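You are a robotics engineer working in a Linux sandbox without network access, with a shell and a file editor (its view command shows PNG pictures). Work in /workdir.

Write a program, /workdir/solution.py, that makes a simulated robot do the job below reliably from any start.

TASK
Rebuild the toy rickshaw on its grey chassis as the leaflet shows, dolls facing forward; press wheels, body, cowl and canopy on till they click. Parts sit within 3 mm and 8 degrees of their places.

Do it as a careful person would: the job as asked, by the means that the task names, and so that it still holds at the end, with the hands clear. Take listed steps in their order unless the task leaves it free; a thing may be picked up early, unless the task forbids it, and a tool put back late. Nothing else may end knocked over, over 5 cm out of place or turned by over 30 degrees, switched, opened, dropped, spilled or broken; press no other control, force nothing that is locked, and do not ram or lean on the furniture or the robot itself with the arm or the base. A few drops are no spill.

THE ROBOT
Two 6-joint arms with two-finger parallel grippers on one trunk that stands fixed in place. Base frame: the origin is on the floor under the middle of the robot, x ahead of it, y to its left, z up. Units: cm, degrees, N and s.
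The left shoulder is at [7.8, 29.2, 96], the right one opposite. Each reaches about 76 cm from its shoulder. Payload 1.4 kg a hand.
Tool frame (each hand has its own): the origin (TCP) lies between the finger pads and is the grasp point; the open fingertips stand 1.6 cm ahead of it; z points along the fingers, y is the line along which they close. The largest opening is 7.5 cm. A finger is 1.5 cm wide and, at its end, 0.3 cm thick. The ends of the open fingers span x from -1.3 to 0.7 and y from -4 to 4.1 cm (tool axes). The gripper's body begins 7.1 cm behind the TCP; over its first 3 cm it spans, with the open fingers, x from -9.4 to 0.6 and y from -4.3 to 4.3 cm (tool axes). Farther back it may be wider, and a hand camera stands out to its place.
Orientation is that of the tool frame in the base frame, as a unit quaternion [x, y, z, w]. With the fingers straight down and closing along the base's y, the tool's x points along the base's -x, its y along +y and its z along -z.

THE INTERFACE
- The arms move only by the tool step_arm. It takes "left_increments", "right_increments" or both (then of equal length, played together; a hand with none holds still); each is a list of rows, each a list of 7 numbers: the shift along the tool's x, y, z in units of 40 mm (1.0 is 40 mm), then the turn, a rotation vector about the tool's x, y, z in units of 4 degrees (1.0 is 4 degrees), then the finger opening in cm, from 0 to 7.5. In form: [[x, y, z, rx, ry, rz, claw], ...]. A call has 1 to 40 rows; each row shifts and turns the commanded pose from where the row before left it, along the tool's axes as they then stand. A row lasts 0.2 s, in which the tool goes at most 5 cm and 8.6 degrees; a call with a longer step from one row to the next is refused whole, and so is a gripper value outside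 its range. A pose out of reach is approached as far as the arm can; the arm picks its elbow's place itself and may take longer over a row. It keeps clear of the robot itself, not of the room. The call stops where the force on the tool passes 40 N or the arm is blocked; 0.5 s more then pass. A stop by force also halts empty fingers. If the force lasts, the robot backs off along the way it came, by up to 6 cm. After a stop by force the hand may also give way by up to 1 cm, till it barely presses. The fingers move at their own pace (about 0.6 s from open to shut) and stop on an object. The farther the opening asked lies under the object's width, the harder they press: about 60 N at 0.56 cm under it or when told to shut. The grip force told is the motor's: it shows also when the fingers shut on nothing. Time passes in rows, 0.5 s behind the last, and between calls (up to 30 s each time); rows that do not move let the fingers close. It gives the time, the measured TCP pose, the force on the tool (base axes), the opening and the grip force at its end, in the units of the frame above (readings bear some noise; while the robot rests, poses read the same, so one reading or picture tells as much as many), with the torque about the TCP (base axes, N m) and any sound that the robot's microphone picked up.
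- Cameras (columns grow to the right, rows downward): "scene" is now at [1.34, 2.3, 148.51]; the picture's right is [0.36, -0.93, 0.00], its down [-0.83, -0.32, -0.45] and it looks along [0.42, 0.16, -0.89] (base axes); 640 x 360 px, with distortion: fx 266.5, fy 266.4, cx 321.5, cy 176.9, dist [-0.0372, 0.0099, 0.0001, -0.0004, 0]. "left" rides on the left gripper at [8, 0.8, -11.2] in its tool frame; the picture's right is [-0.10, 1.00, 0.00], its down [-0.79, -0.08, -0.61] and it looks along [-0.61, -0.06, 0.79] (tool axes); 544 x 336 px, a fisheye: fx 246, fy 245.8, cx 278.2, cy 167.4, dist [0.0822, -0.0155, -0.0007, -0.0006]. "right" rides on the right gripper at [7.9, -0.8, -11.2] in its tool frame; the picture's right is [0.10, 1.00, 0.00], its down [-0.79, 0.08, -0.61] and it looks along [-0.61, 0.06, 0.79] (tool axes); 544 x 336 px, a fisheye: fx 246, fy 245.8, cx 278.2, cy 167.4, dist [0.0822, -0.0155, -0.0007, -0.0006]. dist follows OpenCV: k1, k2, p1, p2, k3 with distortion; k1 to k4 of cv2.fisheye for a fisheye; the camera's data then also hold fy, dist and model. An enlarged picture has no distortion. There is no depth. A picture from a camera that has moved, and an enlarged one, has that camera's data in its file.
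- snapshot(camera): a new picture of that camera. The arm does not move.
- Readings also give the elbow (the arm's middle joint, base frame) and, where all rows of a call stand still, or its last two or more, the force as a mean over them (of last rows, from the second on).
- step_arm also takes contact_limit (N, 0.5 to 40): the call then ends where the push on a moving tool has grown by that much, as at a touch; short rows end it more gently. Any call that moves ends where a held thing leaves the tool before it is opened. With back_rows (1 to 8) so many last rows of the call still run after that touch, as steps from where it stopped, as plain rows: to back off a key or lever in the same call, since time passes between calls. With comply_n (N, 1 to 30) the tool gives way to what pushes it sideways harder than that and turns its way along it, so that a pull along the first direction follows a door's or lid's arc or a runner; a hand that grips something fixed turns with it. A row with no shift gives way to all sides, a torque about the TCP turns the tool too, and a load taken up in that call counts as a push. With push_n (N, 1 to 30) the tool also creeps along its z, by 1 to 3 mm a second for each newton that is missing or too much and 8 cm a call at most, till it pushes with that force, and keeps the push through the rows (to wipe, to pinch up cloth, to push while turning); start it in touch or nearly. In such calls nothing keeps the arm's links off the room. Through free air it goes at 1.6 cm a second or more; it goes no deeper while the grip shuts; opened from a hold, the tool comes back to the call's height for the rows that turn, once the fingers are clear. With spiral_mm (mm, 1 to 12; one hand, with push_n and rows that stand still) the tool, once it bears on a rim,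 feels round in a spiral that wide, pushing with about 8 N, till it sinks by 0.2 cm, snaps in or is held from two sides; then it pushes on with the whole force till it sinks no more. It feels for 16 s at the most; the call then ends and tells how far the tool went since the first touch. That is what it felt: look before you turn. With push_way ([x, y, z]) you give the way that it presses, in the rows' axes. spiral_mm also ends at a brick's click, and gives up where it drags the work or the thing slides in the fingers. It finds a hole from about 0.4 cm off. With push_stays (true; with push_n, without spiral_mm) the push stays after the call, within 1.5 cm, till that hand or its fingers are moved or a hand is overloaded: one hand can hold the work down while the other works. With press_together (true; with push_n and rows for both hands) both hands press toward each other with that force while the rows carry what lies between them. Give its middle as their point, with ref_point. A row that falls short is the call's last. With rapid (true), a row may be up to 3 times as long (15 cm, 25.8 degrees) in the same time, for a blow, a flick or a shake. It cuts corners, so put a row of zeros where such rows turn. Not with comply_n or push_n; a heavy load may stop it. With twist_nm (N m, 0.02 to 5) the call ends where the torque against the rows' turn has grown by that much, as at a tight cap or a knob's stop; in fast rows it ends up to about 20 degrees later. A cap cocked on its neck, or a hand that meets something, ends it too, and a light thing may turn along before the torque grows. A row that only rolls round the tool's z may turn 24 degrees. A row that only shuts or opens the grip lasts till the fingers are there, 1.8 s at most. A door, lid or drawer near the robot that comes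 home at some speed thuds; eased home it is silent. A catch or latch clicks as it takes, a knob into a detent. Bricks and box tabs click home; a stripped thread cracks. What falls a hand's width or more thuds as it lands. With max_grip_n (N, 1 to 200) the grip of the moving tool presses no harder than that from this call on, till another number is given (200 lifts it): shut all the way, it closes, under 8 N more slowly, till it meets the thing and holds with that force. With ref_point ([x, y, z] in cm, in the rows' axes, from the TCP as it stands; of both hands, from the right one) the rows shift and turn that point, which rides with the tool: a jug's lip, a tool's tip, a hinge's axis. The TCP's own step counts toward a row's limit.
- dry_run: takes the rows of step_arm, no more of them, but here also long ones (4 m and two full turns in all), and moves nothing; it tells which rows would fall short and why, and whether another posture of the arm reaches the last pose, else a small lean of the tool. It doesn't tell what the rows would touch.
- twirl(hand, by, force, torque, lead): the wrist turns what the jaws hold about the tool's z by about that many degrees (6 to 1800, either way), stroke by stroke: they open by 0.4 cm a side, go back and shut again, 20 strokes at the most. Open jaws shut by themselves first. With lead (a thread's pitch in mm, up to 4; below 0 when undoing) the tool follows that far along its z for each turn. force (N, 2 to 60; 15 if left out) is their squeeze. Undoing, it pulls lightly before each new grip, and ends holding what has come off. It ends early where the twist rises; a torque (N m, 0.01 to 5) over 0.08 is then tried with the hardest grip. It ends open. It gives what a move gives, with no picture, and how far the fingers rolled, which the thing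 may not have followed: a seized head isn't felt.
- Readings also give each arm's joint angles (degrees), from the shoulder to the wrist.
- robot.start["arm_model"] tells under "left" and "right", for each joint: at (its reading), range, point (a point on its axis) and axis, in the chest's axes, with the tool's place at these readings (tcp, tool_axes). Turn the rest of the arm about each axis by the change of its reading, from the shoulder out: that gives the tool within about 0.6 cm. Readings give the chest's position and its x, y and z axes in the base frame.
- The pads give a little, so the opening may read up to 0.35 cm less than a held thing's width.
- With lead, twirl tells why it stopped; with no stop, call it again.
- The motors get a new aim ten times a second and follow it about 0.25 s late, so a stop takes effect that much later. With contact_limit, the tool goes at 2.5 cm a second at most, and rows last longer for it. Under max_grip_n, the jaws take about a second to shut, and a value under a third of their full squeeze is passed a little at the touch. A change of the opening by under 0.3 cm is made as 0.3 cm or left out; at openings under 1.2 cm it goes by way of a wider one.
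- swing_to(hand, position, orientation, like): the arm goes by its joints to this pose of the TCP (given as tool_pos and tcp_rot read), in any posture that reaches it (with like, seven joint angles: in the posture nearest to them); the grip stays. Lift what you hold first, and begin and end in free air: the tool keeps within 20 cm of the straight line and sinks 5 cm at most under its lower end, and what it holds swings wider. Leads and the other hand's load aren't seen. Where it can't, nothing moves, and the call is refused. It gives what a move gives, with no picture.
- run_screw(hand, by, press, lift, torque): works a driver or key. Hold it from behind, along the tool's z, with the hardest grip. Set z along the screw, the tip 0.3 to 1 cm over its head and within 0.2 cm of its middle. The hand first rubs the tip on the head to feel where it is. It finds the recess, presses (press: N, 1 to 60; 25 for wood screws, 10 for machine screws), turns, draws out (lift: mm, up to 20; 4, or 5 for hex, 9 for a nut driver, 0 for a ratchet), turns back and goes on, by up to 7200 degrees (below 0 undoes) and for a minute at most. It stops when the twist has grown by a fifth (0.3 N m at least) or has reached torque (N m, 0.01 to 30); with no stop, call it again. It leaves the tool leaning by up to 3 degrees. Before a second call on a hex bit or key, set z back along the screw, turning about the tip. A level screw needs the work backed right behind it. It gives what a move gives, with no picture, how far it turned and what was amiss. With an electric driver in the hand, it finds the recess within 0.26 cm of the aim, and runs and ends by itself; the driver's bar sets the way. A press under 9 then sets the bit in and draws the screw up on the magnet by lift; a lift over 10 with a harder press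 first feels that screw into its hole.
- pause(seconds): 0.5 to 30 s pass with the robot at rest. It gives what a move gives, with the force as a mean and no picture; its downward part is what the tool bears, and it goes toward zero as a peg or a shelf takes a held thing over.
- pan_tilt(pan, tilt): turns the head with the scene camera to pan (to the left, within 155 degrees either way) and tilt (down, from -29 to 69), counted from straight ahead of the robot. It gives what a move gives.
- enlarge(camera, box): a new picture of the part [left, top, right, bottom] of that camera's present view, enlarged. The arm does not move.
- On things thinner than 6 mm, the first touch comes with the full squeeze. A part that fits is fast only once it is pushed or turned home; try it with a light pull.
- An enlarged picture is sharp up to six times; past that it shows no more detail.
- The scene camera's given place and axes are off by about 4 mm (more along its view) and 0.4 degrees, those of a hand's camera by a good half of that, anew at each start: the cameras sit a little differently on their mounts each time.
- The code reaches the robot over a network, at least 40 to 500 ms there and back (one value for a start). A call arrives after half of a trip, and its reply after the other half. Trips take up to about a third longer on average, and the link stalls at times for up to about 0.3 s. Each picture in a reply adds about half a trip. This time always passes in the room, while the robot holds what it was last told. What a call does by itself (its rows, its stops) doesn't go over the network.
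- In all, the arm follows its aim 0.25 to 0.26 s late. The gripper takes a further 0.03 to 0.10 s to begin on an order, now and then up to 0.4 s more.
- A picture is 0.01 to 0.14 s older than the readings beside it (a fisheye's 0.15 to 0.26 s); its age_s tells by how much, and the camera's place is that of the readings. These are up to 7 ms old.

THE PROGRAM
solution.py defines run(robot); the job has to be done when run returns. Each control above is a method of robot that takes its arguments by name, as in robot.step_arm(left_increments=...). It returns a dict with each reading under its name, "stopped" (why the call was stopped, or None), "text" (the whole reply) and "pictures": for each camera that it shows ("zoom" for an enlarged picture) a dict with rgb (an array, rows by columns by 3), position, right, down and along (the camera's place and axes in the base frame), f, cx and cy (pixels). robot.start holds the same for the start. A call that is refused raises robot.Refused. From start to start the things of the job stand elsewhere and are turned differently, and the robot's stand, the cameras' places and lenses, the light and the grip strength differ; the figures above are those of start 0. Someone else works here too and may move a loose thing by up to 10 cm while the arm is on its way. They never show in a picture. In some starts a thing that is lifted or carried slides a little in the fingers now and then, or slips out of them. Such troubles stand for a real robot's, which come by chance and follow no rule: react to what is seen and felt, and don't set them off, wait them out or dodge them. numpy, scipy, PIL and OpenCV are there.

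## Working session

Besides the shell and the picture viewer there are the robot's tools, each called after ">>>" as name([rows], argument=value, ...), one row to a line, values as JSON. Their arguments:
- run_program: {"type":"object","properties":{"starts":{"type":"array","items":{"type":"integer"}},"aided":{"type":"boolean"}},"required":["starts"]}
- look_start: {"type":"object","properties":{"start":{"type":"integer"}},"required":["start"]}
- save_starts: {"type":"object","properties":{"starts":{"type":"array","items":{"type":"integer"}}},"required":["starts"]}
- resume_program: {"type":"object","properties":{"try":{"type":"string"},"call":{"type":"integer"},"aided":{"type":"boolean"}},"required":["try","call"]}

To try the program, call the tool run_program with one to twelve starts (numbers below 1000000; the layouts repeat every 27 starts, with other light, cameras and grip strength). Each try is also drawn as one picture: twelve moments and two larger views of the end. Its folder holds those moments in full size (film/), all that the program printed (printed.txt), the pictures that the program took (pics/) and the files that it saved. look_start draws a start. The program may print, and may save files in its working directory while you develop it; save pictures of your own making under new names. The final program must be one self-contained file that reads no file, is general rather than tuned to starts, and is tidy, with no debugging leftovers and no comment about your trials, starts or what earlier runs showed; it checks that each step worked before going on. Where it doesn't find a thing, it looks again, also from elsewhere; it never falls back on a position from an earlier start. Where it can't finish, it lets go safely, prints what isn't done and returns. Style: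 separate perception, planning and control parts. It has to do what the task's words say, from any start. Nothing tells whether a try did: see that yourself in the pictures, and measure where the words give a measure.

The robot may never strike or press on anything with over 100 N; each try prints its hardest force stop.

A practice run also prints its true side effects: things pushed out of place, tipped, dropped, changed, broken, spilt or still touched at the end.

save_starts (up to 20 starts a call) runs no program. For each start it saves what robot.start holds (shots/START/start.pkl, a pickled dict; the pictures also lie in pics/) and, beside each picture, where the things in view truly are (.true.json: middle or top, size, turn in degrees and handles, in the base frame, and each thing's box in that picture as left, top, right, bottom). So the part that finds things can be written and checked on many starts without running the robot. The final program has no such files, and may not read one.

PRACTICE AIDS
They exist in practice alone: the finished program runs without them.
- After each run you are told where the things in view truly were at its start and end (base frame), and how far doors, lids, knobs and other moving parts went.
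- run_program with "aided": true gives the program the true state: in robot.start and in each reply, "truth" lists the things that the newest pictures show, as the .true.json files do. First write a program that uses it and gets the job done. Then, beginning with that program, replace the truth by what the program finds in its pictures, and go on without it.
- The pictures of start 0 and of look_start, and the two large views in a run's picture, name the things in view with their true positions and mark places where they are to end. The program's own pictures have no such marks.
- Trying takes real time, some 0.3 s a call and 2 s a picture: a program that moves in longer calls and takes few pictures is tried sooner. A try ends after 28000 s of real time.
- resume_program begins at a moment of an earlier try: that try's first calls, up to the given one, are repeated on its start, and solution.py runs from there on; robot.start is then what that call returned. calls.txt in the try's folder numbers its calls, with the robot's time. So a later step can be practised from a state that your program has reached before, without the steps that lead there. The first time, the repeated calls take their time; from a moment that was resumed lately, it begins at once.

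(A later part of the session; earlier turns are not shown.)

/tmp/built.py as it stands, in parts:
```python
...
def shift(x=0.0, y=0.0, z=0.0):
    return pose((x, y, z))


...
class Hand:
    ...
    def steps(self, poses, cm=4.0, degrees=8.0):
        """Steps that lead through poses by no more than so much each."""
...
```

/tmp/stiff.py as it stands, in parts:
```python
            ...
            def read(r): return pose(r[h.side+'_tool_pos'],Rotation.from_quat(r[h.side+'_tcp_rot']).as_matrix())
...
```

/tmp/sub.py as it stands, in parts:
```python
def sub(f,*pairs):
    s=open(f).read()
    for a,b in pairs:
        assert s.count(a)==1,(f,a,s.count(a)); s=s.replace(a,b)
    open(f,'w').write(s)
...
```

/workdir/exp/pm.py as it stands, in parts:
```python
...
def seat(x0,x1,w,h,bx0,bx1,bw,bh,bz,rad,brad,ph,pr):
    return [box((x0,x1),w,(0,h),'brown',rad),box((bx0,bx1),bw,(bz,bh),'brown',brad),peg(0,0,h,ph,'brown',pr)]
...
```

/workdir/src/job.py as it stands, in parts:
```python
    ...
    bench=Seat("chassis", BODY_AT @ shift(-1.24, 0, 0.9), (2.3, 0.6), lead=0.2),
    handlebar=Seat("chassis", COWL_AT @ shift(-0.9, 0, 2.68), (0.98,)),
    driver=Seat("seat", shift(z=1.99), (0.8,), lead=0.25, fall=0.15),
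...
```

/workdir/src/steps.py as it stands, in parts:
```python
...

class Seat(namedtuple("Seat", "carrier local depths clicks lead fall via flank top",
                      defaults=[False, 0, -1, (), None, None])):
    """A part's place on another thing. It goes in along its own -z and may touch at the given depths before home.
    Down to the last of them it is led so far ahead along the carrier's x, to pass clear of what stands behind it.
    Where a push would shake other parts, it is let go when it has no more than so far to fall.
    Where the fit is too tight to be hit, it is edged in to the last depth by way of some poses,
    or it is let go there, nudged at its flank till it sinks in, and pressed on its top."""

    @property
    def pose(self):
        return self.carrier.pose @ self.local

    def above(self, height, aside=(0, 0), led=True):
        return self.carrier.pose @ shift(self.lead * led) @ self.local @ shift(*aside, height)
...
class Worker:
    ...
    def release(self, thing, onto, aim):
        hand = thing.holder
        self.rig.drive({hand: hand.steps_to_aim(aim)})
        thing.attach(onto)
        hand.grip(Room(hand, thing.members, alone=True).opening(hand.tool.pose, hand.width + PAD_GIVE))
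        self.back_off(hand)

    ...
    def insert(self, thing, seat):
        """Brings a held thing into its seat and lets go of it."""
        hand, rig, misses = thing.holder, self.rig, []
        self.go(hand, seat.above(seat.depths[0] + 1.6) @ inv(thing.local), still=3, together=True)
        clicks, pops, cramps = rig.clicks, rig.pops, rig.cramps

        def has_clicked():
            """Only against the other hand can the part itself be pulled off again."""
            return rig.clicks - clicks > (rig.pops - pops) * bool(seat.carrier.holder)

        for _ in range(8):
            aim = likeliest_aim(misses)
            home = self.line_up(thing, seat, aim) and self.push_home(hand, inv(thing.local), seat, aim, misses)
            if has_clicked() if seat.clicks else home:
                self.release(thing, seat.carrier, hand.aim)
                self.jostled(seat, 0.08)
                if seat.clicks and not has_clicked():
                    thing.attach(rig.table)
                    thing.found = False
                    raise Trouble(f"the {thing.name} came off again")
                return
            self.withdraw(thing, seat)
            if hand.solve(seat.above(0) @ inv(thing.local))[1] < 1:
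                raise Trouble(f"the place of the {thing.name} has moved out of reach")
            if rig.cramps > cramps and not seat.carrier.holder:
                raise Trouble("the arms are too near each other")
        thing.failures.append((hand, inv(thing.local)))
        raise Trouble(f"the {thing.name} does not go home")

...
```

>>> resume_program(try="048_start69", call=614, aided=true)

```text
start 69: the program ran to its end; ended at 977 s after 152 calls; force stops 0; side effects: none; picture: runs/062_start69/film.png
truly, at the start (base frame, cm): rickshaw chassis middle [49.6, 18.3, 75.0], turned -14.0 degrees; rear bench middle [60.6, 44.4, 76.4], turned -81.0 degrees; passenger doll middle [61.8, 36.5, 76.4], turned -81.0 degrees; driver seat middle [47.6, -3.0, 76.0], turned -92.0 degrees; driver doll middle [60.6, -10.5, 76.4], turned 57.0 degrees; handlebar middle [44.9, -20.7, 75.7], turned -61.0 degrees; toy suitcase middle [50.4, -21.5, 75.2], turned -119.0 degrees; rickshaw wheel middle [49.0, 54.2, 74.9], turned -81.0 degrees; rickshaw wheel middle [50.1, 47.3, 74.9], turned -81.0 degrees; rickshaw wheel middle [51.1, 40.4, 74.9], turned -81.0 degrees; rickshaw wheel middle [52.2, 33.5, 74.9], turned -81.0 degrees; rear body middle [59.2, 53.9, 76.0], turned -81.0 degrees; front cowl middle [57.7, -4.6, 75.7], turned -92.0 degrees; rickshaw canopy middle [57.1, -20.4, 77.6], turned 88.0 degrees; cream parts tray middle [56.3, 44.7, 74.7], turned -81.0 degrees; white parts tray middle [52.5, -14.3, 74.8], turned -92.0 degrees
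truly, at the end (base frame, cm): rickshaw chassis middle [45.2, 10.9, 76.0], turned 178.0 degrees; rear bench middle [50.9, 10.6, 79.1], turned 177.0 degrees; passenger doll middle [61.8, 36.5, 76.4], turned -81.0 degrees; driver seat middle [44.2, 11.0, 77.8], turned 177.0 degrees; driver doll middle [60.6, -10.5, 76.4], turned 57.0 degrees; handlebar middle [47.8, 3.1, 75.3], turned 122.0 degrees; toy suitcase middle [50.4, -21.5, 75.2], turned -119.0 degrees; rickshaw wheel middle [38.2, 12.2, 75.7], turned -2.0 degrees; rickshaw wheel middle [38.2, 10.2, 75.7], turned -3.0 degrees; rickshaw wheel middle [50.1, 13.8, 75.7], turned -2.0 degrees; rickshaw wheel middle [49.9, 7.6, 75.7], turned -3.0 degrees; rear body middle [49.4, 10.7, 77.8], turned 178.0 degrees; front cowl middle [39.8, 11.2, 77.6], turned 177.0 degrees; rickshaw canopy middle [57.1, -20.4, 77.6], turned 88.0 degrees; white parts tray middle [52.5, -14.3, 74.8], turned -92.0 degrees; cream parts tray middle [56.3, 44.7, 74.7], turned -81.0 degrees
1>0 1>1 0>1 0>1 1>1 1>0 0>0 1>0 1>0 0>0 1>0 0>0 1>0 0>1 1>0 0>1 0>1 0>0 0>0 0>0 0>0
STOP 21 F [-0.4 -0.2  2.1] p [-0.16  0.02 -0.21] pre (array([2.1, 0. , 1.8]), 0, 2, array([39.4, 10.4, 77.6]), array([41.5, 10.4, 79.4])) post (array([ 5.8, -7. , -1.6]), 88, 110, array([39.8, 11.2, 77.6]), array([45.6,  4.2, 76. ]))
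```

```bash
cd /workdir
python - <<'EOF'
exec(open('/tmp/sub.py').read())
sub('src/steps.py',
('''"carrier local depths clicks lead fall via flank top",
                      defaults=[False, 0, -1, (), None, None])):''','''"carrier local depths clicks lead fall bear via flank top",
                      defaults=[False, 0, -1, 0, (), None, None])):'''),
('''no more than so far to fall.
''','''no more than so far to fall;
    a part that would bounce is let go while the hand bears down on it by so far.
'''),
('''                self.release(thing, seat.carrier, hand.aim)
''','''                self.release(thing, seat.carrier, pose(-seat.bear * seat.pose[:3, 2]) @ hand.aim)
'''))
sub('src/job.py',('''shift(-0.9, 0, 2.68), (0.98,)),''','''shift(-0.9, 0, 2.68), (0.98,), bear=0.25),'''))
EOF
grep -n "Seat(" src/*.py | grep -v "=Seat(\"" ; cat src/scout.py
```

```text
src/job.py:177:        seat = Seat(chassis, local, (0.8,), True, 0.4 * (abs(local[1, 3]) < 1))
src/steps.py:16:class Seat(namedtuple("Seat", "carrier local depths clicks lead fall bear via flank top",
src/steps.py:508:        top = Seat(seat.carrier, seat.local @ pose(seat.top), (1.0,), True)
import functools
import numpy as np
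from scipy.ndimage import gaussian_filter
from geo import *
from spot import *
from steps import *


class Finder:
    """Goes through one overview of a hand: checks the known things in it and seeks the lost ones."""

    def __init__(self, eyes, hand, point):
        self.rig, self.eyes, self.hand = eyes.rig, eyes, hand
        self.view = Overview(hand.picture(point, 0.62 * norm(point - hand.camera.pose[:3, 3])), *self.expected())

    def expected(self, but=()):
        """The table, and the things whose places are well known, as the camera should see them."""
        seen = inv(self.hand.camera.pose)
        known = [(thing.shape, seen @ thing.pose) for thing in self.rig.scenery
                 if thing not in but and self.vagueness(thing) < 0.6 + thing.shape.reach / 20]
        return seen @ self.rig.table.pose, known

    def vagueness(self, thing):
        return np.sqrt(np.linalg.eigvalsh(self.rig.belief.doubt(self.hand.camera, thing)[:3, :3])[-1])

    def go_through(self):
        loose = sorted((thing for thing in self.rig.things if not thing.holder and thing.shape.lines is None),
                       key=lambda thing: -thing.shape.reach)
        traced = self.trace(LEAFLET, np.arange(-40, 41, 4), 0.32), self.trace(TRAY, np.arange(0, 180, 5), 0.32)
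        for thing in loose:
            if thing.found and thing.parent is self.rig.table:
                self.check(thing)
        for index, thing in enumerate(loose):
            if not thing.found and all(other.found for other in loose[:index] if other.shape is thing.shape):
                self.seek(thing)
        if not traced[1]:
            self.trace(TRAY, np.arange(0, 180, 5), 0.32)
        self.view.update(*self.expected())

    def trace(self, shape, headings, least):
        """Finds the leaflet or the trays; tells whether one was seen."""
        rig, camera, left = self.rig, self.hand.camera, [thing for thing in self.rig.things if thing.shape is shape]
        self.view.update(*self.expected(left))
        taken, traces = [], self.view.traces(shape, headings)
        for (merit, t), (next_best, _) in zip(traces, traces[1:]):
            twice = any(norm((t - other)[:3, 3]) < 22 for other in taken)
            if merit + 0.6 * (merit - next_best) < least or twice or not left:
                continue
            taken.append(t)
            thing = min(left, key=lambda thing: norm((thing.pose - camera.pose @ t)[:3, 3]) if thing.found else 22)
            left.remove(thing)
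            t = shape.nearest_alike(t, inv(camera.pose) @ thing.pose)
            noise = np.sqrt(0.5 / merit) * np.array([(0.3, 0.3, 0.5), (1.5, 1.5, 1)])
            if thing.found and rig.belief.surprise(camera, thing, t, *noise) < 5:
                rig.belief.tell(camera, thing, t, *noise)
            elif not thing.found or merit > 1.2 * least:
                self.enter(thing, t, spread(*noise))
                settle(rig, thing)
        return bool(taken)

    def enter(self, thing, t, covariance):
        thing.place(self.hand.camera, t, covariance)
        thing.attach(self.rig.table)
        thing.found = True

    def is_near(self, thing, points):
        """Which points on the table may be where a thing was last seen."""
        return norm((points - apply(thing.local, thing.shape.middle))[:, :2]) < 1.5 + 3 * self.vagueness(thing)

    def twins(self, thing):
        return [other for other in self.rig.things if other.shape is thing.shape and other is not thing and other.found
                and not other.holder]

    def check(self, thing):
        """Measures a thing that is in sight. If it is not clearly where it should be, it is recognised anew."""
        camera, belief = self.hand.camera, self.rig.belief
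        self.view.update(*self.expected(thing.members))
        if not self.in_sight(thing.shape, inv(camera.pose) @ thing.pose, 0.8):
            return
        picture = self.vagueness(thing) < 0.6 and self.hand.picture(thing.middle, thing.shape.reach + 2)
        clear = thing.sure and picture and self.eyes.fit(picture, self.hand, thing).agreement > 0.85
        anew = not clear and (picture or not self.twins(thing))
        fit = anew and self.recognise(thing, functools.partial(self.is_near, thing))
        if fit:
            fit.pose = thing.shape.nearest_alike(fit.pose, inv(camera.pose) @ thing.pose)
            if belief.surprise(camera, thing, fit.pose, 0.4, (4, 4, 90 if thing.shape.round else 4)) < 4:
                thing.sure |= fit.sure
            elif (fit.sure or not thing.sure
                  or fit.merit > 0.72 and self.eyes.fit(fit.picture, self.hand, thing).agreement < fit.agreement - 0.1):
                return self.take_in(thing, fit)
            else:
                fit = None
        if picture:
            doubted = not (thing.sure or fit) and self.eyes.fit(picture, self.hand, thing).agreement < 0.75
            thing.found = not doubted and self.eyes.take_in(picture, self.hand, thing) is not False
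        elif fit:
            thing.loosen(spread(0, (0, 0, 90 * thing.shape.round)))
            belief.absorb(camera, thing, fit)

    def seek(self, thing):
        def likely(points):
            taken = [self.is_near(twin, points) for twin in self.twins(thing)]
            return (distances_out(self.rig, points).min(0) < 70) & (points[:, 0] > 15) & ~np.any(taken, 0)

        self.view.update(*self.expected())
        fit = self.recognise(thing, likely)
        if fit:
            self.take_in(thing, fit)

    def take_in(self, thing, fit):
        self.enter(thing, fit.pose, spread(2, 20))
        self.rig.belief.absorb(self.hand.camera, thing, fit)
        thing.sure = fit.sure
        settle(self.rig, thing)

    def in_sight(self, shape, t, share):
        points, lens = apply(t, shape.skin[:, :3]), self.hand.lens
        return np.mean(self.view.shows(points) & lens.inside(lens.pixels(points))) > share

    def recognise(self, thing, likely):
        """Enlarges the places that look most like a thing with all that sits on it; gives the fit that proves it."""
        shape = thing.shape.joined((part.shape, inv(thing.pose) @ part.pose) for part in thing.members[1:])
        view, camera, fits = self.view, self.hand.camera, []
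        places = [view.guesses(shape, ray) for ray in view.spots(shape, likely, 8)]
        places = [guesses for guesses in places if guesses[0][0] > 0.27 and self.in_sight(shape, guesses[0][1], 0.6)]
        for guesses in sorted(places, key=lambda guesses: -guesses[0][0])[:3]:
            picture = self.hand.picture(apply(camera.pose @ guesses[0][1], shape.middle), shape.reach + 2)
            fits.append(view.proof(picture, shape, guesses, self.rig.belief.doubt(camera, self.rig.table)))
            if fits[-1] and fits[-1].merit > 0.78:
                break
        return max(filter(None, fits), key=lambda fit: fit.merit, default=None)


def settle(rig, thing):
    """Takes in that a thing lies flat on the table or in a tray, if it looks so."""
    trays = [tray for tray in rig.things if tray.shape is TRAY and tray.found]
    beyond = min((np.max(np.abs(apply(inv(tray.pose) @ thing.pose, thing.shape.corners)[:, :2]) - TRAY.high[:2], 1)
                  for tray in trays), key=np.min, default=np.ones(1))
    if thing.shape.lines is not None or beyond.min() > 0 and len(trays) == 2:
        height, cm, degrees = 0, 0.03, 0.5
    elif beyond.max() < 0:
        height, cm, degrees = TRAY_FLOOR, 0.03, 0.5
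    else:
        height, cm, degrees = TRAY_FLOOR / 2 + 0.4 * (beyond.min() < 0), 0.35, 3
    foot, steadiness = max(((thing.free_spin() @ inv(rest), steadiness) for rest, steadiness in thing.shape.rests),
                           key=lambda entry: (thing.local @ entry[0])[2, 2])
    now, degrees = thing.local @ foot, max(degrees, 4 * (5 < steadiness < 10))
    flat = shift(*now[:2, 3], height) @ turn("z", heading(now[:3, 0]))
    surprise = rig.belief.surprise(rig.table, thing, flat, (30, 30, 0.15 + cm), (1 + degrees, 1 + degrees, 90), foot)
    if thing.shape.lines is not None or surprise < 3.5:
        rig.belief.tell(rig.table, thing, flat, (30, 30, cm), (degrees, degrees, 90), foot)


class Scout:
    """Chooses where the hands look, till everything is found."""

    def __init__(self, rig, eyes, worker):
        self.rig, self.eyes, self.worker = rig, eyes, worker
        for name, shape in (("leaflet", LEAFLET), ("tray", TRAY), ("tray", TRAY), ("block", BLOCK)):
            Thing(rig, name, shape)
        self.looks = []

    @property
    def lost(self):
        return [thing for thing in self.rig.things if not thing.found and thing.shape is not BLOCK]

    def survey(self):
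        """Finds the things and the table's extent. Both hands look at the middle, so that they agree on it."""
        rig = self.rig
        self.search()
        found = [thing for thing in rig.things if thing.found and thing.shape is not LEAFLET]
        if not found:
            raise Trouble("nothing is found on the table")
        brinks = []
        for hand in rig.hands:
            points = np.vstack([apply(thing.local, thing.shape.corners) for thing in found])
            middle = np.r_[(points.min(0) + points.max(0))[:2] / 2 - (4, 0), rig.level]
            finder = self.look(hand, middle, lambda sights: 12 * (1 + sights[:, 2]))
            brinks.append(finder and Overview(hand.picture(), *finder.expected()).brink(points))
        rig.ground, rig.fences = bounds(rig, points, [brink for brink in brinks if brink is not None])
        self.search()

    def search(self, thorough=False):
        """Looks where lost things are likeliest, from ever other sides; if thorough, at the whole table."""
        rig, unseen = self.rig, np.ones(GROUND.shape[:2])
        for tray in [thing for thing in rig.things if thing.shape is TRAY]:
            if any(thing.parent and norm(thing.middle - tray.middle) < 17 for thing in self.lost):
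                tray.found = False
        sought = set(self.lost)
        for count in range(10):
            wanted = [thing for thing in self.lost if thing.shape.pinches or count < 5]
            if not wanted and not (thorough and np.mean(unseen[rig.ground > 0]) > 0.25 and count < 5):
                self.confirm()
                wanted = [thing for thing in self.lost if thing.shape.pinches]
                if not wanted:
                    break
            ground = np.dstack([GROUND, np.full(unseen.shape, rig.level + 1)])
            screens = self.screens()
            odds = unseen * lying_odds(rig, wanted, ground, screens)
            point = ground[np.unravel_index(gaussian_filter(odds, 7, mode="constant").argmax(), odds.shape)]
            lots = np.random.default_rng(0).uniform(size=odds.shape)
            nearby = odds * np.exp(-(norm(ground - point) / 12) ** 2) * lots
            spots = ground.reshape(-1, 3)[np.argsort(-nearby, None)[:24]]
            for hand in self.hands_for(point):
                finder = self.look(hand, point,
                                   lambda sights: 12 * (1 + sights[:, 2]) + 8 * hidden(spots, sights, screens))
                if finder:
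                    unseen[finder.view.shows(apply(inv(hand.camera.pose), ground), 25)] *= 0.05
                    break
            unseen[norm(ground - point) < 10] *= 0.7
            sought.update(self.lost)
        for thing in sought:
            if thing.found:
                settle(rig, thing)
            for part in thing.members[1:] if not thing.found else ():
                part.found = False

    def confirm(self):
        """Looks from near and from the side at the things that might lie otherwise than they seemed to."""
        for thing in [thing for thing in self.rig.things if thing.shape.pinches] * 2:
            if thing.found and not thing.sure:
                self.look_closer(thing)
        for thing in self.rig.things:
            thing.sure = True

    def look_closer(self, thing):
        points, screens = thing.surface, self.screens(thing)
        lengthwise = thing.pose[:3, np.argmax(thing.shape.high - thing.shape.low)]

        def wish(sights):
            return (12 * (sights[:, 2] + 0.6) ** 2 + 2 * (sights @ lengthwise) ** 2
                    + 10 * hidden(points, sights, screens))

        for hand in self.hands_for(thing.middle):
            if self.look(hand, thing.middle, wish, thing.shape.reach + np.array([20, 25, 31])):
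                break

    def screens(self, but=None):
        return [(thing.shape, thing.pose) for thing in self.rig.scenery
                if isinstance(thing, Thing) and not thing.holder and thing is not but]

    def hands_for(self, point):
        return sorted(self.rig.hands, key=lambda hand: norm((point - hand.chain.base)[:2]) + 25 * bool(hand.load))

    def look(self, hand, point, wish, distances=FAR_VIEWS):
        """Looks at a point from a new side and goes through what is seen; gives None if the hand can't get there."""
        self.get_ready(hand, point)
        if not self.view_anew(hand, point, wish, distances):
            return None
        finder = Finder(self.eyes, hand, point)
        finder.go_through()
        return finder

    def get_ready(self, hand, point):
        """Clears the room over a point for a hand, and shuts its fingers so that they hide less."""
        column = np.array([(*point[:2], point[2] + height, 12) for height in (10, 25, 40)])
        for each in self.rig.hands:
            self.worker.rise(each)
        if gap_between(Room(hand).mate, column) < 4:
            self.worker.make_way(self.rig.other(hand), column)
        hand.claw = 0

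    def view_anew(self, hand, point, wish, distances=NEAR_VIEWS):
        """Brings a hand to a sight of a point that is unlike the latest ones; tells whether it could."""
        def staleness(sights):
            return sum(3 * np.exp(-(norm(point - earlier) / 10) ** 2 - (angle_to(sights, sight) / 22) ** 2)
                       for earlier, sight in self.looks[-8:])

        arrived = self.worker.view(hand, point, lambda sights: wish(sights) + staleness(sights), distances)
        if arrived:
            self.looks.append((point, unit(point - hand.camera.pose[:3, 3])))
        return arrived

    def peer(self, hand, thing):
        """Brings a hand to a new and open sight of a thing from near; tells whether it could."""
        points, screens = thing.surface, self.screens(thing)
        self.worker.rise(hand)
        return self.view_anew(hand, thing.middle,
                              lambda sights: 6 * (sights[:, 2] + 0.5) ** 2 + 10 * hidden(points, sights, screens))

    def face(self, doll):
        """Finds which way a doll faces: from its sides, and best from its front."""
        merits, spins = 0, turn("z", np.arange(0, 360, 4))
        hand, screens = self.hands_for(doll.middle)[0], self.screens(doll)

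        def wish(sights):
            from_behind = count * (sights @ doll.pose[:3, 0])
            return 12 * (sights[:, 2] + 0.45) ** 2 + 12 * hidden(head[None], sights, screens) + 3 * from_behind

        self.get_ready(hand, doll.middle)
        for count in range(3):
            head = apply(doll.pose, HEAD)
            if not self.view_anew(hand, head, wish):
                continue
            picture = hand.picture(doll.middle, 4)
            doll.loosen(spread(0, (0, 0, 15)))
            if not self.eyes.take_in(picture, hand, doll):
                doll.found = False
                raise Trouble(f"the {doll.name} is not where it was")
            poses = inv(hand.camera.pose) @ doll.pose @ spins
            merits += facing(picture, doll.shape, poses, self.eyes.others(hand, doll))
            doll.reframe(spins[merits.argmax()])
            merits = np.roll(merits, -merits.argmax())
            doll.loosen(spread(0, (0, 0, 5)))
            self.eyes.take_in(picture, hand, doll)
            if count and self.looks[-1][1] @ doll.pose[:3, 0] < -0.4:
                break
```

```bash
cd /workdir && cat src/vision.py src/eyes.py; cat /tmp/t6.py
```

```text
import functools
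import cv2
import numpy as np
from scipy.ndimage import gaussian_filter1d, grey_dilation, maximum_filter1d
from geo import *
from shapes import *


def tones(rgb):
    """Lightness and two colour differences, on a scale that shadows change little."""
    r, g, b = np.moveaxis(np.log(np.asarray(rgb, np.float32) + 40), -1, 0)
    return np.stack([(r + g + b) / 3, (r - g) * 0.9, (b - g) * 0.9], -1)


class Picture:
    """A camera picture with its lens; `pose` is the camera's place as the robot reads it."""

    def __init__(self, data):
        self.rgb = data["rgb"]
        self.pose = pose(data["position"], orthonormal(np.array([data["right"], data["down"], data["along"]]).T))
        self.focal = np.array([data["f"], data.get("fy", data["f"])])
        self.centre = np.array([data["cx"], data["cy"]])
        self.fisheye = np.asarray(data["dist"]) if data.get("model") == "fisheye" else None
        self.size = np.array(self.rgb.shape[1::-1])
        self.tones, self.blurs = tones(cv2.GaussianBlur(self.rgb.astype(np.float32), (0, 0), 0.6)), {}

    def _bend(self, angle):
        return angle * (1 + sum(k * angle ** (2 * i + 2) for i, k in enumerate(self.fisheye)))

    def pixels(self, points):
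        """Pixels of points given in the camera's frame."""
        if self.fisheye is None:
            return points[..., :2] / np.maximum(points[..., 2:], 1e-3) * self.focal + self.centre
        out = np.linalg.norm(points[..., :2], axis=-1, keepdims=True) + 1e-9
        angle = np.minimum(np.arctan2(out, points[..., 2:]), 1.7)
        return points[..., :2] / out * self._bend(angle) * self.focal + self.centre

    def rays(self, pixels):
        """Unit rays, in the camera's frame, through pixels."""
        flat = (np.asarray(pixels, float) - self.centre) / self.focal
        if self.fisheye is None:
            return unit(np.concatenate([flat, np.ones_like(flat[..., :1])], -1))
        bent = np.linalg.norm(flat, axis=-1, keepdims=True) + 1e-9
        angles = np.linspace(0, 1.6, 400)
        angle = np.interp(bent, self._bend(angles), angles)
        return np.concatenate([flat / bent * np.sin(angle), np.cos(angle)], -1)

    def blurred(self, pixels):
        level = int(round(2 * np.log2(max(pixels, 0.5))))
        if level not in self.blurs:
            self.blurs[level] = cv2.GaussianBlur(self.tones, (0, 0), 2 ** (level / 2))
        return self.blurs[level]

    def inside(self, pixels, margin=2):
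        return np.all((pixels > margin) & (pixels < self.size - 1 - margin), -1)

    def sample(self, pixels, image=None):
        pixels = pixels.astype(np.float32)
        return cv2.remap(self.tones if image is None else image, pixels[..., 0], pixels[..., 1], cv2.INTER_LINEAR,
                         borderMode=cv2.BORDER_REPLICATE)


def first_hits(placed, rays):
    """Depth and colour of what each ray from the camera meets; `placed` holds (shape, pose in the camera)."""
    depth, colour = np.full(len(rays), np.inf), np.tile(np.array(COLOURS["table"], float), (len(rays), 1))
    for shape, t in placed:
        hit, solid = shape.cast(inv(t)[:3, 3], rays @ t[:3, :3])
        nearer = hit < depth
        depth[nearer], colour[nearer] = hit[nearer], shape.colours[solid[nearer]]
    return depth, colour


CLEAR_EDGE = 0.45  # the rating from which an edge counts in full


class Outline:
    """The edges of a shape that a picture should show, and how well the picture shows an edge beside each."""

    def __init__(self, picture, shape, t, others=(), most=420):
        point = apply(t, shape.point)
        ray = unit(point)
        local = ray @ t[:3, :3]
        facing_a, facing_b = -np.sum(shape.face_a * local, 1), -np.sum(shape.face_b * local, 1)
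        rim = facing_a * facing_b < 0
        index = np.flatnonzero(rim | (shape.sharp & (facing_a > 0) & (facing_b > 0)))
        across = np.cross(shape.tangent[index], local[index])
        weight = np.linalg.norm(across, axis=1) * shape.length[index] * shape.trust[index]
        across = unit(across)
        across *= np.where(np.sum(across * (shape.face_a + shape.face_b)[index], 1) < 0, -1, 1)[:, None]
        normal = across @ t[:3, :3].T
        point = point[index] + normal * shape.radius[index, None]
        keep = np.flatnonzero(picture.inside(picture.pixels(point), 4) & (point[:, 2] > 1) & (weight > 0.01))
        if len(keep) > 2 * most:
            weight *= len(keep) / (2 * most)
            keep = keep[np.linspace(0, len(keep) - 1, 2 * most).astype(int)]
        index, point, normal, weight = index[keep], point[keep], normal[keep], weight[keep]
        distance = np.linalg.norm(point, axis=1)
        rays = unit(np.vstack([point + 0.045 * normal, point - 0.045 * normal]))
        depth, colour = first_hits([(shape, t), *others], rays)
        depth = depth.reshape(2, -1) - distance
        contrast = -np.diff(tones(colour).reshape(2, -1, 3), axis=0)[0]
        distinct = np.linalg.norm(contrast, axis=1) > 0.25
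        rim = rim[index]
        seen = (depth[0] > np.where(rim, -0.03, -0.25)) & (depth[1] > -0.45) & (depth[1] < 0.45)
        seen &= distinct | ~rim | (depth[0] > 0.15)
        glancing = rim & shape.sharp[index] & (np.maximum(facing_a, facing_b)[index] < 0.25)
        weight *= np.where(distinct, 1.0, 0.3) * np.where(glancing, 0.4, 1.0)
        self.index, self.weight, self.distinct, self.rim = index[seen], weight[seen], distinct[seen], rim[seen]
        self.point, self.normal, self.contrast = point[seen], normal[seen], contrast[seen]
        self.local_point, self.local_normal = apply(inv(t), self.point), self.normal @ t[:3, :3]
        levers = np.cross(self.local_point, self.local_normal) * [1, 1, shape.alike > 0]
        self.slopes = np.hstack([self.local_normal, levers])
        self.picture = picture
        self.pixel = picture.pixels(self.point)
        tangent = unit(picture.pixels(self.point + 0.01 * np.cross(self.normal, unit(self.point))) - self.pixel)
        outward = (picture.pixels(self.point + 0.01 * self.normal) - self.pixel) / 0.01
        outward -= tangent * np.sum(outward * tangent, 1, keepdims=True)
        self.scale = np.linalg.norm(outward, axis=1)
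        self.tangent, self.outward = tangent, unit(outward)

    def __len__(self):
        return len(self.index)

    def doubt(self, covariance):
        """By how many cm the outline may be off if the pose has this covariance."""
        return np.sqrt(np.average(np.sum(self.slopes @ covariance * self.slopes, 1), weights=self.weight))

    def search(self, span):
        """Rates each step, up to `span` pixels to both sides of each point, as a place for its edge."""
        self.span = span = int(np.ceil(span)) + 3
        steps = np.arange(-span, span + 1)
        line = self.pixel[:, None] + steps[:, None] * self.outward[:, None]
        width = np.clip(0.07 * np.median(self.scale), 1.0, 3.0)
        strips = [self.picture.sample(line + s * width * self.tangent[:, None]) for s in (-1, 0, 1)]
        slope = gaussian_filter1d(sum(strips) / 3, 0.9, axis=1, order=1, mode="nearest")
        plain = np.linalg.norm(slope, axis=2)
        signed = np.einsum("nsc,nc->ns", slope, unit(self.contrast))
        doubt = np.interp(np.linalg.norm(self.contrast, axis=1), [0.25, 0.5, 0.9], [1.0, 0.7, 0.25])
        strength = np.maximum(signed, doubt[:, None] * plain)
        askew = np.linalg.norm(strips[2] - strips[0], axis=2) / (2 * width)
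        clear = np.maximum(strength - 0.8 * askew - 0.004, 0)
        full = 0.012 + 0.03 * np.sum(self.contrast ** 2, 1, keepdims=True)
        peak = strength >= maximum_filter1d(strength, 3, axis=1)
        self.rating = np.where(peak & self.picture.inside(line, 1), clear / (clear + full), 0)
        self.rating[:, [0, -1]] = 0
        bend = np.minimum(np.roll(strength, 1, 1) + np.roll(strength, -1, 1) - 2 * strength, -1e-9)
        self.place = steps + np.clip((np.roll(strength, 1, 1) - np.roll(strength, -1, 1)) / (2 * bend), -0.5, 0.5)
        return self

    def offsets(self, t):
        """How many pixels outward each edge point lies if the shape stands at `t`."""
        moved = apply(t, self.local_point)
        return np.sum((self.picture.pixels(moved) - self.pixel) * self.outward, 1)

    def match(self, offsets, slack):
        """For each point, the way in pixels to its likeliest edge, and that edge's merit."""
        gap = self.place - offsets[:, None]
        merit = self.rating ** 2 * np.exp(-0.5 * (gap / slack) ** 2)
        best = merit.argmax(1)[:, None]
        return np.take_along_axis(gap, best, 1)[:, 0], np.take_along_axis(merit, best, 1)[:, 0]

    def likeness(self, poses, slack):
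        """For each pose, how well the colours `slack` cm within and beyond the outline differ as they should."""
        chosen = np.flatnonzero(self.distinct)
        chosen = chosen[::1 + len(chosen) // 70]
        points = self.local_point[chosen] + np.multiply.outer((slack, -slack), self.local_normal[chosen])
        pixels = self.picture.pixels(apply(poses.astype(np.float32), points.reshape(-1, 3).astype(np.float32)))
        image = self.picture.blurred(0.4 * slack * np.median(self.scale))
        beyond, within = np.split(self.picture.sample(pixels, image), 2, 1)
        contrast, weight = self.contrast[chosen], self.weight[chosen]
        found = np.einsum("mnc,nc->mn", beyond - within, unit(contrast).astype(np.float32))
        return found / (np.abs(found) + 0.3 * norm(contrast)) @ weight / (weight.sum() + 1e-9)

    def agreement(self, t=None):
        """The share of the outline that has an edge right on it."""
        gap = self.place - (0 if t is None else self.offsets(t)[:, None])
        slack = np.maximum(1.2, 0.04 * self.scale)[:, None]
        found = np.max(np.minimum(self.rating / CLEAR_EDGE, 1) * (np.abs(gap) < slack), 1)
        return float(self.weight @ found / (self.weight.sum() + 1e-9))


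SCATTER = np.vstack([np.zeros(6), np.random.default_rng(0).normal(size=(1999, 6))])


def scan(outline, shape, guess, covariance, count):
    """Tries ever nearer poses about a guess; gives the one whose colours look most like the picture, and how like."""
    middle = pose(shape.middle)
    root = np.linalg.cholesky(adjoint(inv(middle)) @ covariance @ adjoint(inv(middle)).T + 1e-10 * np.eye(6))
    best = np.zeros((1, 6))
    for slack, width, share in ((0.3, 1.4, 1), (0.2, 0.45, 3), (0.12, 0.15, 5)):
        tries = np.resize(best, (count // share, 6)) + width * SCATTER[:count // share]
        twists = tries @ root.T
        poses = guess @ middle @ pose(twists[:, :3], rot(twists[:, 3:])) @ inv(middle)
        merit = outline.likeness(poses, slack) - 0.004 * np.sum(tries ** 2, 1)
        best = tries[np.argsort(-merit)[:6]]
    return poses[merit.argmax()], merit.max()


def alignments(outline, covariance):
    """A few small and unlike twists of a shape that bring much of its outline onto edges of the picture."""
    doubt, scale = outline.doubt(covariance), np.median(outline.scale)
    root = np.linalg.cholesky(covariance + 1e-10 * np.eye(6)) * min(1, 0.3 / doubt)
    outline.search(np.clip(3.2 * doubt, 0.15, 1) * scale)
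    slopes = (outline.slopes * outline.scale[:, None] @ root).astype(np.float32)
    weight, steps = outline.weight / outline.weight.sum(), outline.rating.shape[1]
    best = np.zeros((1, 6))
    for slack, width, count, kept in ((0.09, 1.3, 2000, 8), (0.06, 0.35, 1000, 8), (0.04, 0.12, 660, 3)):
        reach = max(1, slack * scale)
        bell = -0.5 * (np.arange(-int(2.5 * reach), int(2.5 * reach) + 1) / reach) ** 2
        found = np.exp(grey_dilation(np.log(np.minimum(outline.rating / CLEAR_EDGE, 1) + 1e-9), structure=bell[None]))
        found[:, [0, -1]] = 0
        tries = np.resize(best, (count, 6)) + width * SCATTER[:count]
        offsets = tries.astype(np.float32) @ slopes.T
        places = np.clip((offsets + outline.span + 0.5).astype(np.int32), 0, steps - 1) + steps * np.arange(len(found))
        merit = found.ravel()[places] @ weight - 0.004 * np.sum(tries ** 2, 1)
        order, chosen = np.argsort(-merit)[:300], []
        while len(order) and len(chosen) < kept:
            chosen.append(order[0])
            order = order[(offsets[order] - offsets[order[0]]) ** 2 @ weight > (0.07 * scale) ** 2]
        best = tries[chosen]
    return best[merit[chosen] > merit.max() - 0.08] @ root.T


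class Fit:
    """The pose near `start` that suits both a shape's edges in a picture and a guess with its covariance."""

    def __init__(self, picture, shape, guess, covariance, others, start, slack):
        self.picture, self.shape, self.guess, self.others = picture, shape, guess, others
        self.pose, self.information, self.stiffness = start, np.zeros((6, 6)), np.linalg.inv(covariance)
        for slack in np.geomspace(slack, 0.042, 2 + (slack > 0.13)):
            self._settle(slack)

    def _settle(self, slack):
        outline = Outline(self.picture, self.shape, self.pose, self.others)
        self.extent, self.agreement = outline.weight.sum(), 0.0
        if len(outline) < 6:
            return
        scale = np.median(outline.scale)
        outline.search(max(3.0, 2.5 * slack * scale))
        slopes = np.column_stack([outline.slopes, outline.rim]) * outline.scale[:, None]
        swelling = 0.0
        for narrowing in (1.0, 0.8, 0.6, 0.5, 0.4):
            reach = max(0.9, narrowing * slack * scale)
            gap, merit = outline.match(outline.offsets(self.pose) + swelling * slopes[:, 6], reach)
            weight = merit * outline.weight / (0.3 + (0.012 * scale) ** 2 + 0.1 * reach ** 2)
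            normal, pull = (slopes.T * weight) @ slopes, slopes.T @ (weight * gap)
            firmness = 1 / (0.012 ** 2 + (0.3 / scale) ** 2)
            normal[6, 6] += firmness
            pull[6] -= firmness * swelling
            self.information = normal[:6, :6] - np.outer(normal[6, :6], normal[6, :6]) / normal[6, 6]
            normal[:6, :6] += self.stiffness
            pull[:6] -= self.stiffness @ self.twist
            step = np.linalg.solve(normal, pull)
            self.pose, swelling = self.pose @ twist_pose(step[:6]), swelling + step[6]
        self.agreement = outline.agreement(self.pose)

    @property
    def twist(self):
        return pose_twist(inv(self.guess) @ self.pose)

    @property
    def surprise(self):
        """How many standard deviations the fit lies from the guess."""
        return float(np.sqrt(self.twist @ self.stiffness @ self.twist))

    @property
    def merit(self):
        return self.agreement - 0.004 * self.surprise ** 2


def best_fit(picture, shape, guess, covariance, others):
    """The best of the fits that begin at the guess, where the colours point, and where nearby edges do."""
    fit = functools.partial(Fit, picture, shape, guess, covariance, others)
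    outline = Outline(picture, shape, guess, others, 130)
    doubt = outline.doubt(covariance) if len(outline) > 5 else 0
    slack = np.clip(2 * doubt, 0.1, 0.22)
    fits = [fit(guess, slack)]

    def best():
        return max((each for each in fits if each.extent >= 0.7 * fits[0].extent), key=lambda each: each.merit)

    if fits[0].agreement < 0.9 and doubt > 0.1 and outline.distinct.sum() > 8:
        fits.append(fit(scan(outline, shape, guess, covariance, 2000 if doubt > 0.25 else 600)[0], slack))
    if best().agreement < 0.9 and doubt > 0.03:
        near = best().pose if doubt > 0.3 else guess
        outline = Outline(picture, shape, near, others, 130)
        if len(outline) > 5:
            fits += [fit(near @ twist_pose(twist), 0.1) for twist in alignments(outline, covariance)]
    return best()
import numpy as np
from geo import *
from rig import *
from plan import *


class Eyes:
    """Measures things in the hands' pictures and tells the belief."""

    def __init__(self, rig):
        self.rig = rig

    def others(self, hand, thing):
        view = inv(hand.camera.pose)
        return [(other.shape, view @ other.pose) for other in self.rig.scenery if other is not thing]

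    def fit(self, picture, hand, thing, extra=0, start=None, move=np.eye(4)):
        lever = adjoint(inv(move))
        doubt = lever @ self.rig.belief.doubt(hand.camera, thing) @ lever.T + FIT_NOISE + extra
        problem = picture, thing.shape, inv(hand.camera.pose) @ thing.pose @ move, doubt, self.others(hand, thing)
        return best_fit(*problem) if start is None else Fit(*problem, start, 0.06)

    def take_in(self, picture, hand, thing):
        """Fits a thing where it is believed to be; one that is free to shift, also a little beside that.
        Tells whether it was seen there; None if it should be hidden."""
        fit = first = self.fit(picture, hand, thing)
        if fit.extent < 1.5:
            return None
        free = isinstance(thing, Thing) and not isinstance(thing.parent, Thing)
        leeway, least = (0.25, 4), 0.55
        for wider in ((0.25, 4), (0.9, 12)) if free else ():
            if fit.agreement < 0.85:
                second = self.fit(picture, hand, thing, self.shifts(hand, thing, *wider)[2])
                if second.extent > 0.7 * first.extent and second.agreement > fit.agreement + 0.1 + 0.7 / second.extent:
                    fit, leeway, least = second, wider, 0.68
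        if fit.agreement < least or fit.extent < 1.5:
            return False
        if free and (fit is not first or fit.surprise > 3.5):
            fit = self.allow_for(fit, hand, thing, leeway)
        self.rig.belief.absorb(hand.camera, thing, fit)
        return True

    @staticmethod
    def shifts(hand, thing, cm, degrees):
        """The covariances of a slide of the thing and of a sway of the hand, and what both do to the view."""
        slide, sway = thing.play(cm, degrees), spread(cm / 3, degrees / 6) * (thing.holder is not hand)
        lever = adjoint(inv(thing.pose) @ hand.tool.pose)
        return slide, sway, slide + lever @ sway @ lever.T

    def allow_for(self, fit, hand, thing, leeway):
        """Loosens the belief just enough to explain a fit, and fits anew from there."""
        slide, sway, both = self.shifts(hand, thing, *leeway)
        doubt = self.rig.belief.doubt(hand.camera, thing) + FIT_NOISE
        shares = 0.5 ** np.arange(7, 0, -1)
        share = next((s for s in shares if fit.twist @ np.linalg.solve(doubt + s * both, fit.twist) < 8), 1)
        thing.loosen(share * slide)
        hand.tool.loosen(share * sway)
        return self.fit(fit.picture, hand, thing, start=fit.pose)

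    def verify(self, views, thing, play):
        """Tests in pictures of both hands whether a thing has kept its place, or lies clearly better within some play.
        Tells whether it was seen; None if too little of it shows."""
        near = [self.fit(picture, hand, thing) for hand, picture in views]
        weights = [fit.extent * (fit.extent > 1.5) for fit in near]
        if sum(weights) < 4:
            return None
        stays = np.average([fit.agreement for fit in near], weights=weights)
        if stays < 0.85:
            wide = [self.fit(picture, hand, thing, play) for hand, picture in views]
            agreements = [fit.agreement * (fit.extent > 0.7 * weight) for fit, weight in zip(wide, weights)]
            if np.average(agreements, weights=weights) > max(stays + 0.12, 0.62):
                thing.loosen(play)
            elif stays < 0.5:
                return False
        for index in np.argsort(weights)[::-1]:
            self.take_in(views[index][1], views[index][0], thing)
        return True

    def rate(self, picture, hand, shape, t):
        """How much of the outline of a shape at a pose a picture shows, and how much it should."""
        outline = Outline(picture, shape, inv(hand.camera.pose) @ t, self.others(hand, None))
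        return outline.weight.sum() * np.array([outline.search(4).agreement(), 1]) if len(outline) > 5 else np.zeros(2)

    def find_moved(self, views, thing, moves, play):
        """Seeks a thing that has made one of some moves, within some play; tells whether it was found."""
        trials = [[self.fit(picture, hand, thing, play, move=move) for hand, picture in views] for move in moves]
        extents, agreements = np.transpose([[(fit.extent, fit.agreement) for fit in fits] for fits in trials])
        extents, agreed = extents.sum(0) + 0.1, (extents * agreements).sum(0)
        best = np.argmax((agreed - len(views)) / extents)
        if agreed[best] < 0.68 * extents[best] or extents[best] < 3 * len(views):
            return False
        thing.reframe(moves[best])
        thing.loosen(play)
        for (hand, _), fit in zip(views, trials[best]):
            self.rig.belief.absorb(hand.camera, thing, fit)
        return True

    def find_swung(self, picture, thing):
        """Seeks a held thing that has swung about the line between the pads; tells whether it was found."""
        pivot = inv(thing.local) @ shift(z=1)
        swings = pivot @ turn("y", np.arange(-90, 91, 10)) @ inv(pivot)
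        return self.find_moved([(thing.holder, picture)], thing, swings, thing.play(0.3, 6))

    def measure(self, hand, things, point=None, radius=None):
        """Takes an enlarged picture about the first thing, or a point, and tells which things were seen in it."""
        point = things[0].middle if point is None else point
        picture = hand.picture(point, radius or things[0].shape.reach + 1.5)
        return [self.take_in(picture, hand, thing) for thing in things]

    def know_fingers(self, hand):
        """Finds how the camera sits on the hand."""
        return self.measure(hand, [hand.tool], apply(hand.tool.pose, (0, 0, -0.5)), 6.5)[0]
import sys,re,time; sys.path.insert(0,'/workdir/exp')
from rp import *
import spot as P
from parts import *
from multiprocessing import Pool
sh=CHASSIS
STUDS=Shape([s for s in CHASSIS.solids if s.points[:,2].min()>1.1])
FLIP=shift(z=1.2)@turn('x',180)
def cases():
    for d in sorted(glob.glob('/workdir/runs/04[4-7]_start*')+glob.glob('/workdir/runs/03[67]_start*')):
        r=d.split('/')[-1].replace('start','')
        if not os.path.exists(d+'/looks.pkl'): continue
        for line in open(d+'/log.txt'):
            if 'mount_wheel_2' in line: break
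            m=re.match(r'\s+proof (\d+) chassis (\w+)',line)
            if m and m[2]!='no': yield r,int(m[1])
def studs(pic,t,known):
    o=Outline(pic,STUDS,t,[(sh,t),*known])
    return (o.search(4).agreement(),o.weight.sum()) if len(o)>5 else (0,0)
def one(c):
  try:
    r,n=c; R=Run(r); l=R.look(n)
    ov=Overview(R.pic(l['n']),l['table'],R.placed(l,['chassis'])); pic=R.pic(n); ray=pic.rays(pic.size/2)
    rays=ov.spots(sh,lambda p:p[:,0]>15,8)
    if not len(rays) or angle_to(rays,ray).min()>6: return None
    ray=rays[np.argmax(rays@ray)]; fits=[]; bf=P.best_fit
    P.best_fit=lambda *a:fits.append(bf(*a)) or fits[-1]
    g=ov.guesses(sh,ray); best=ov.proof(pic,sh,g,spread(.2,.3)); P.best_fit=bf
    if not best: return None
    up=lambda t:t[:3,2]@l['table'][:3,2]>0
    t=best.pose if up(best.pose) else best.pose@FLIP
    null=[studs(pic,t@shift(x),ov.known)[0] for x in(-1.7,-2.6)]
    return f'{r}:{n} up {up(best.pose):d} sure {best.sure:d} merit {best.merit:.2f} dist {norm(t[:3,3]):.0f} dip {angle_to(apply(t,sh.middle),-t[:3,2]):.0f} studs {np.round(studs(pic,t,ov.known),2)} null {np.round(null,2)}'
  except Exception as e: return f'{c} {e!r}'
if __name__=='__main__':
    for r in Pool(2).map(one,list(cases())):
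        if r: print(r)
```

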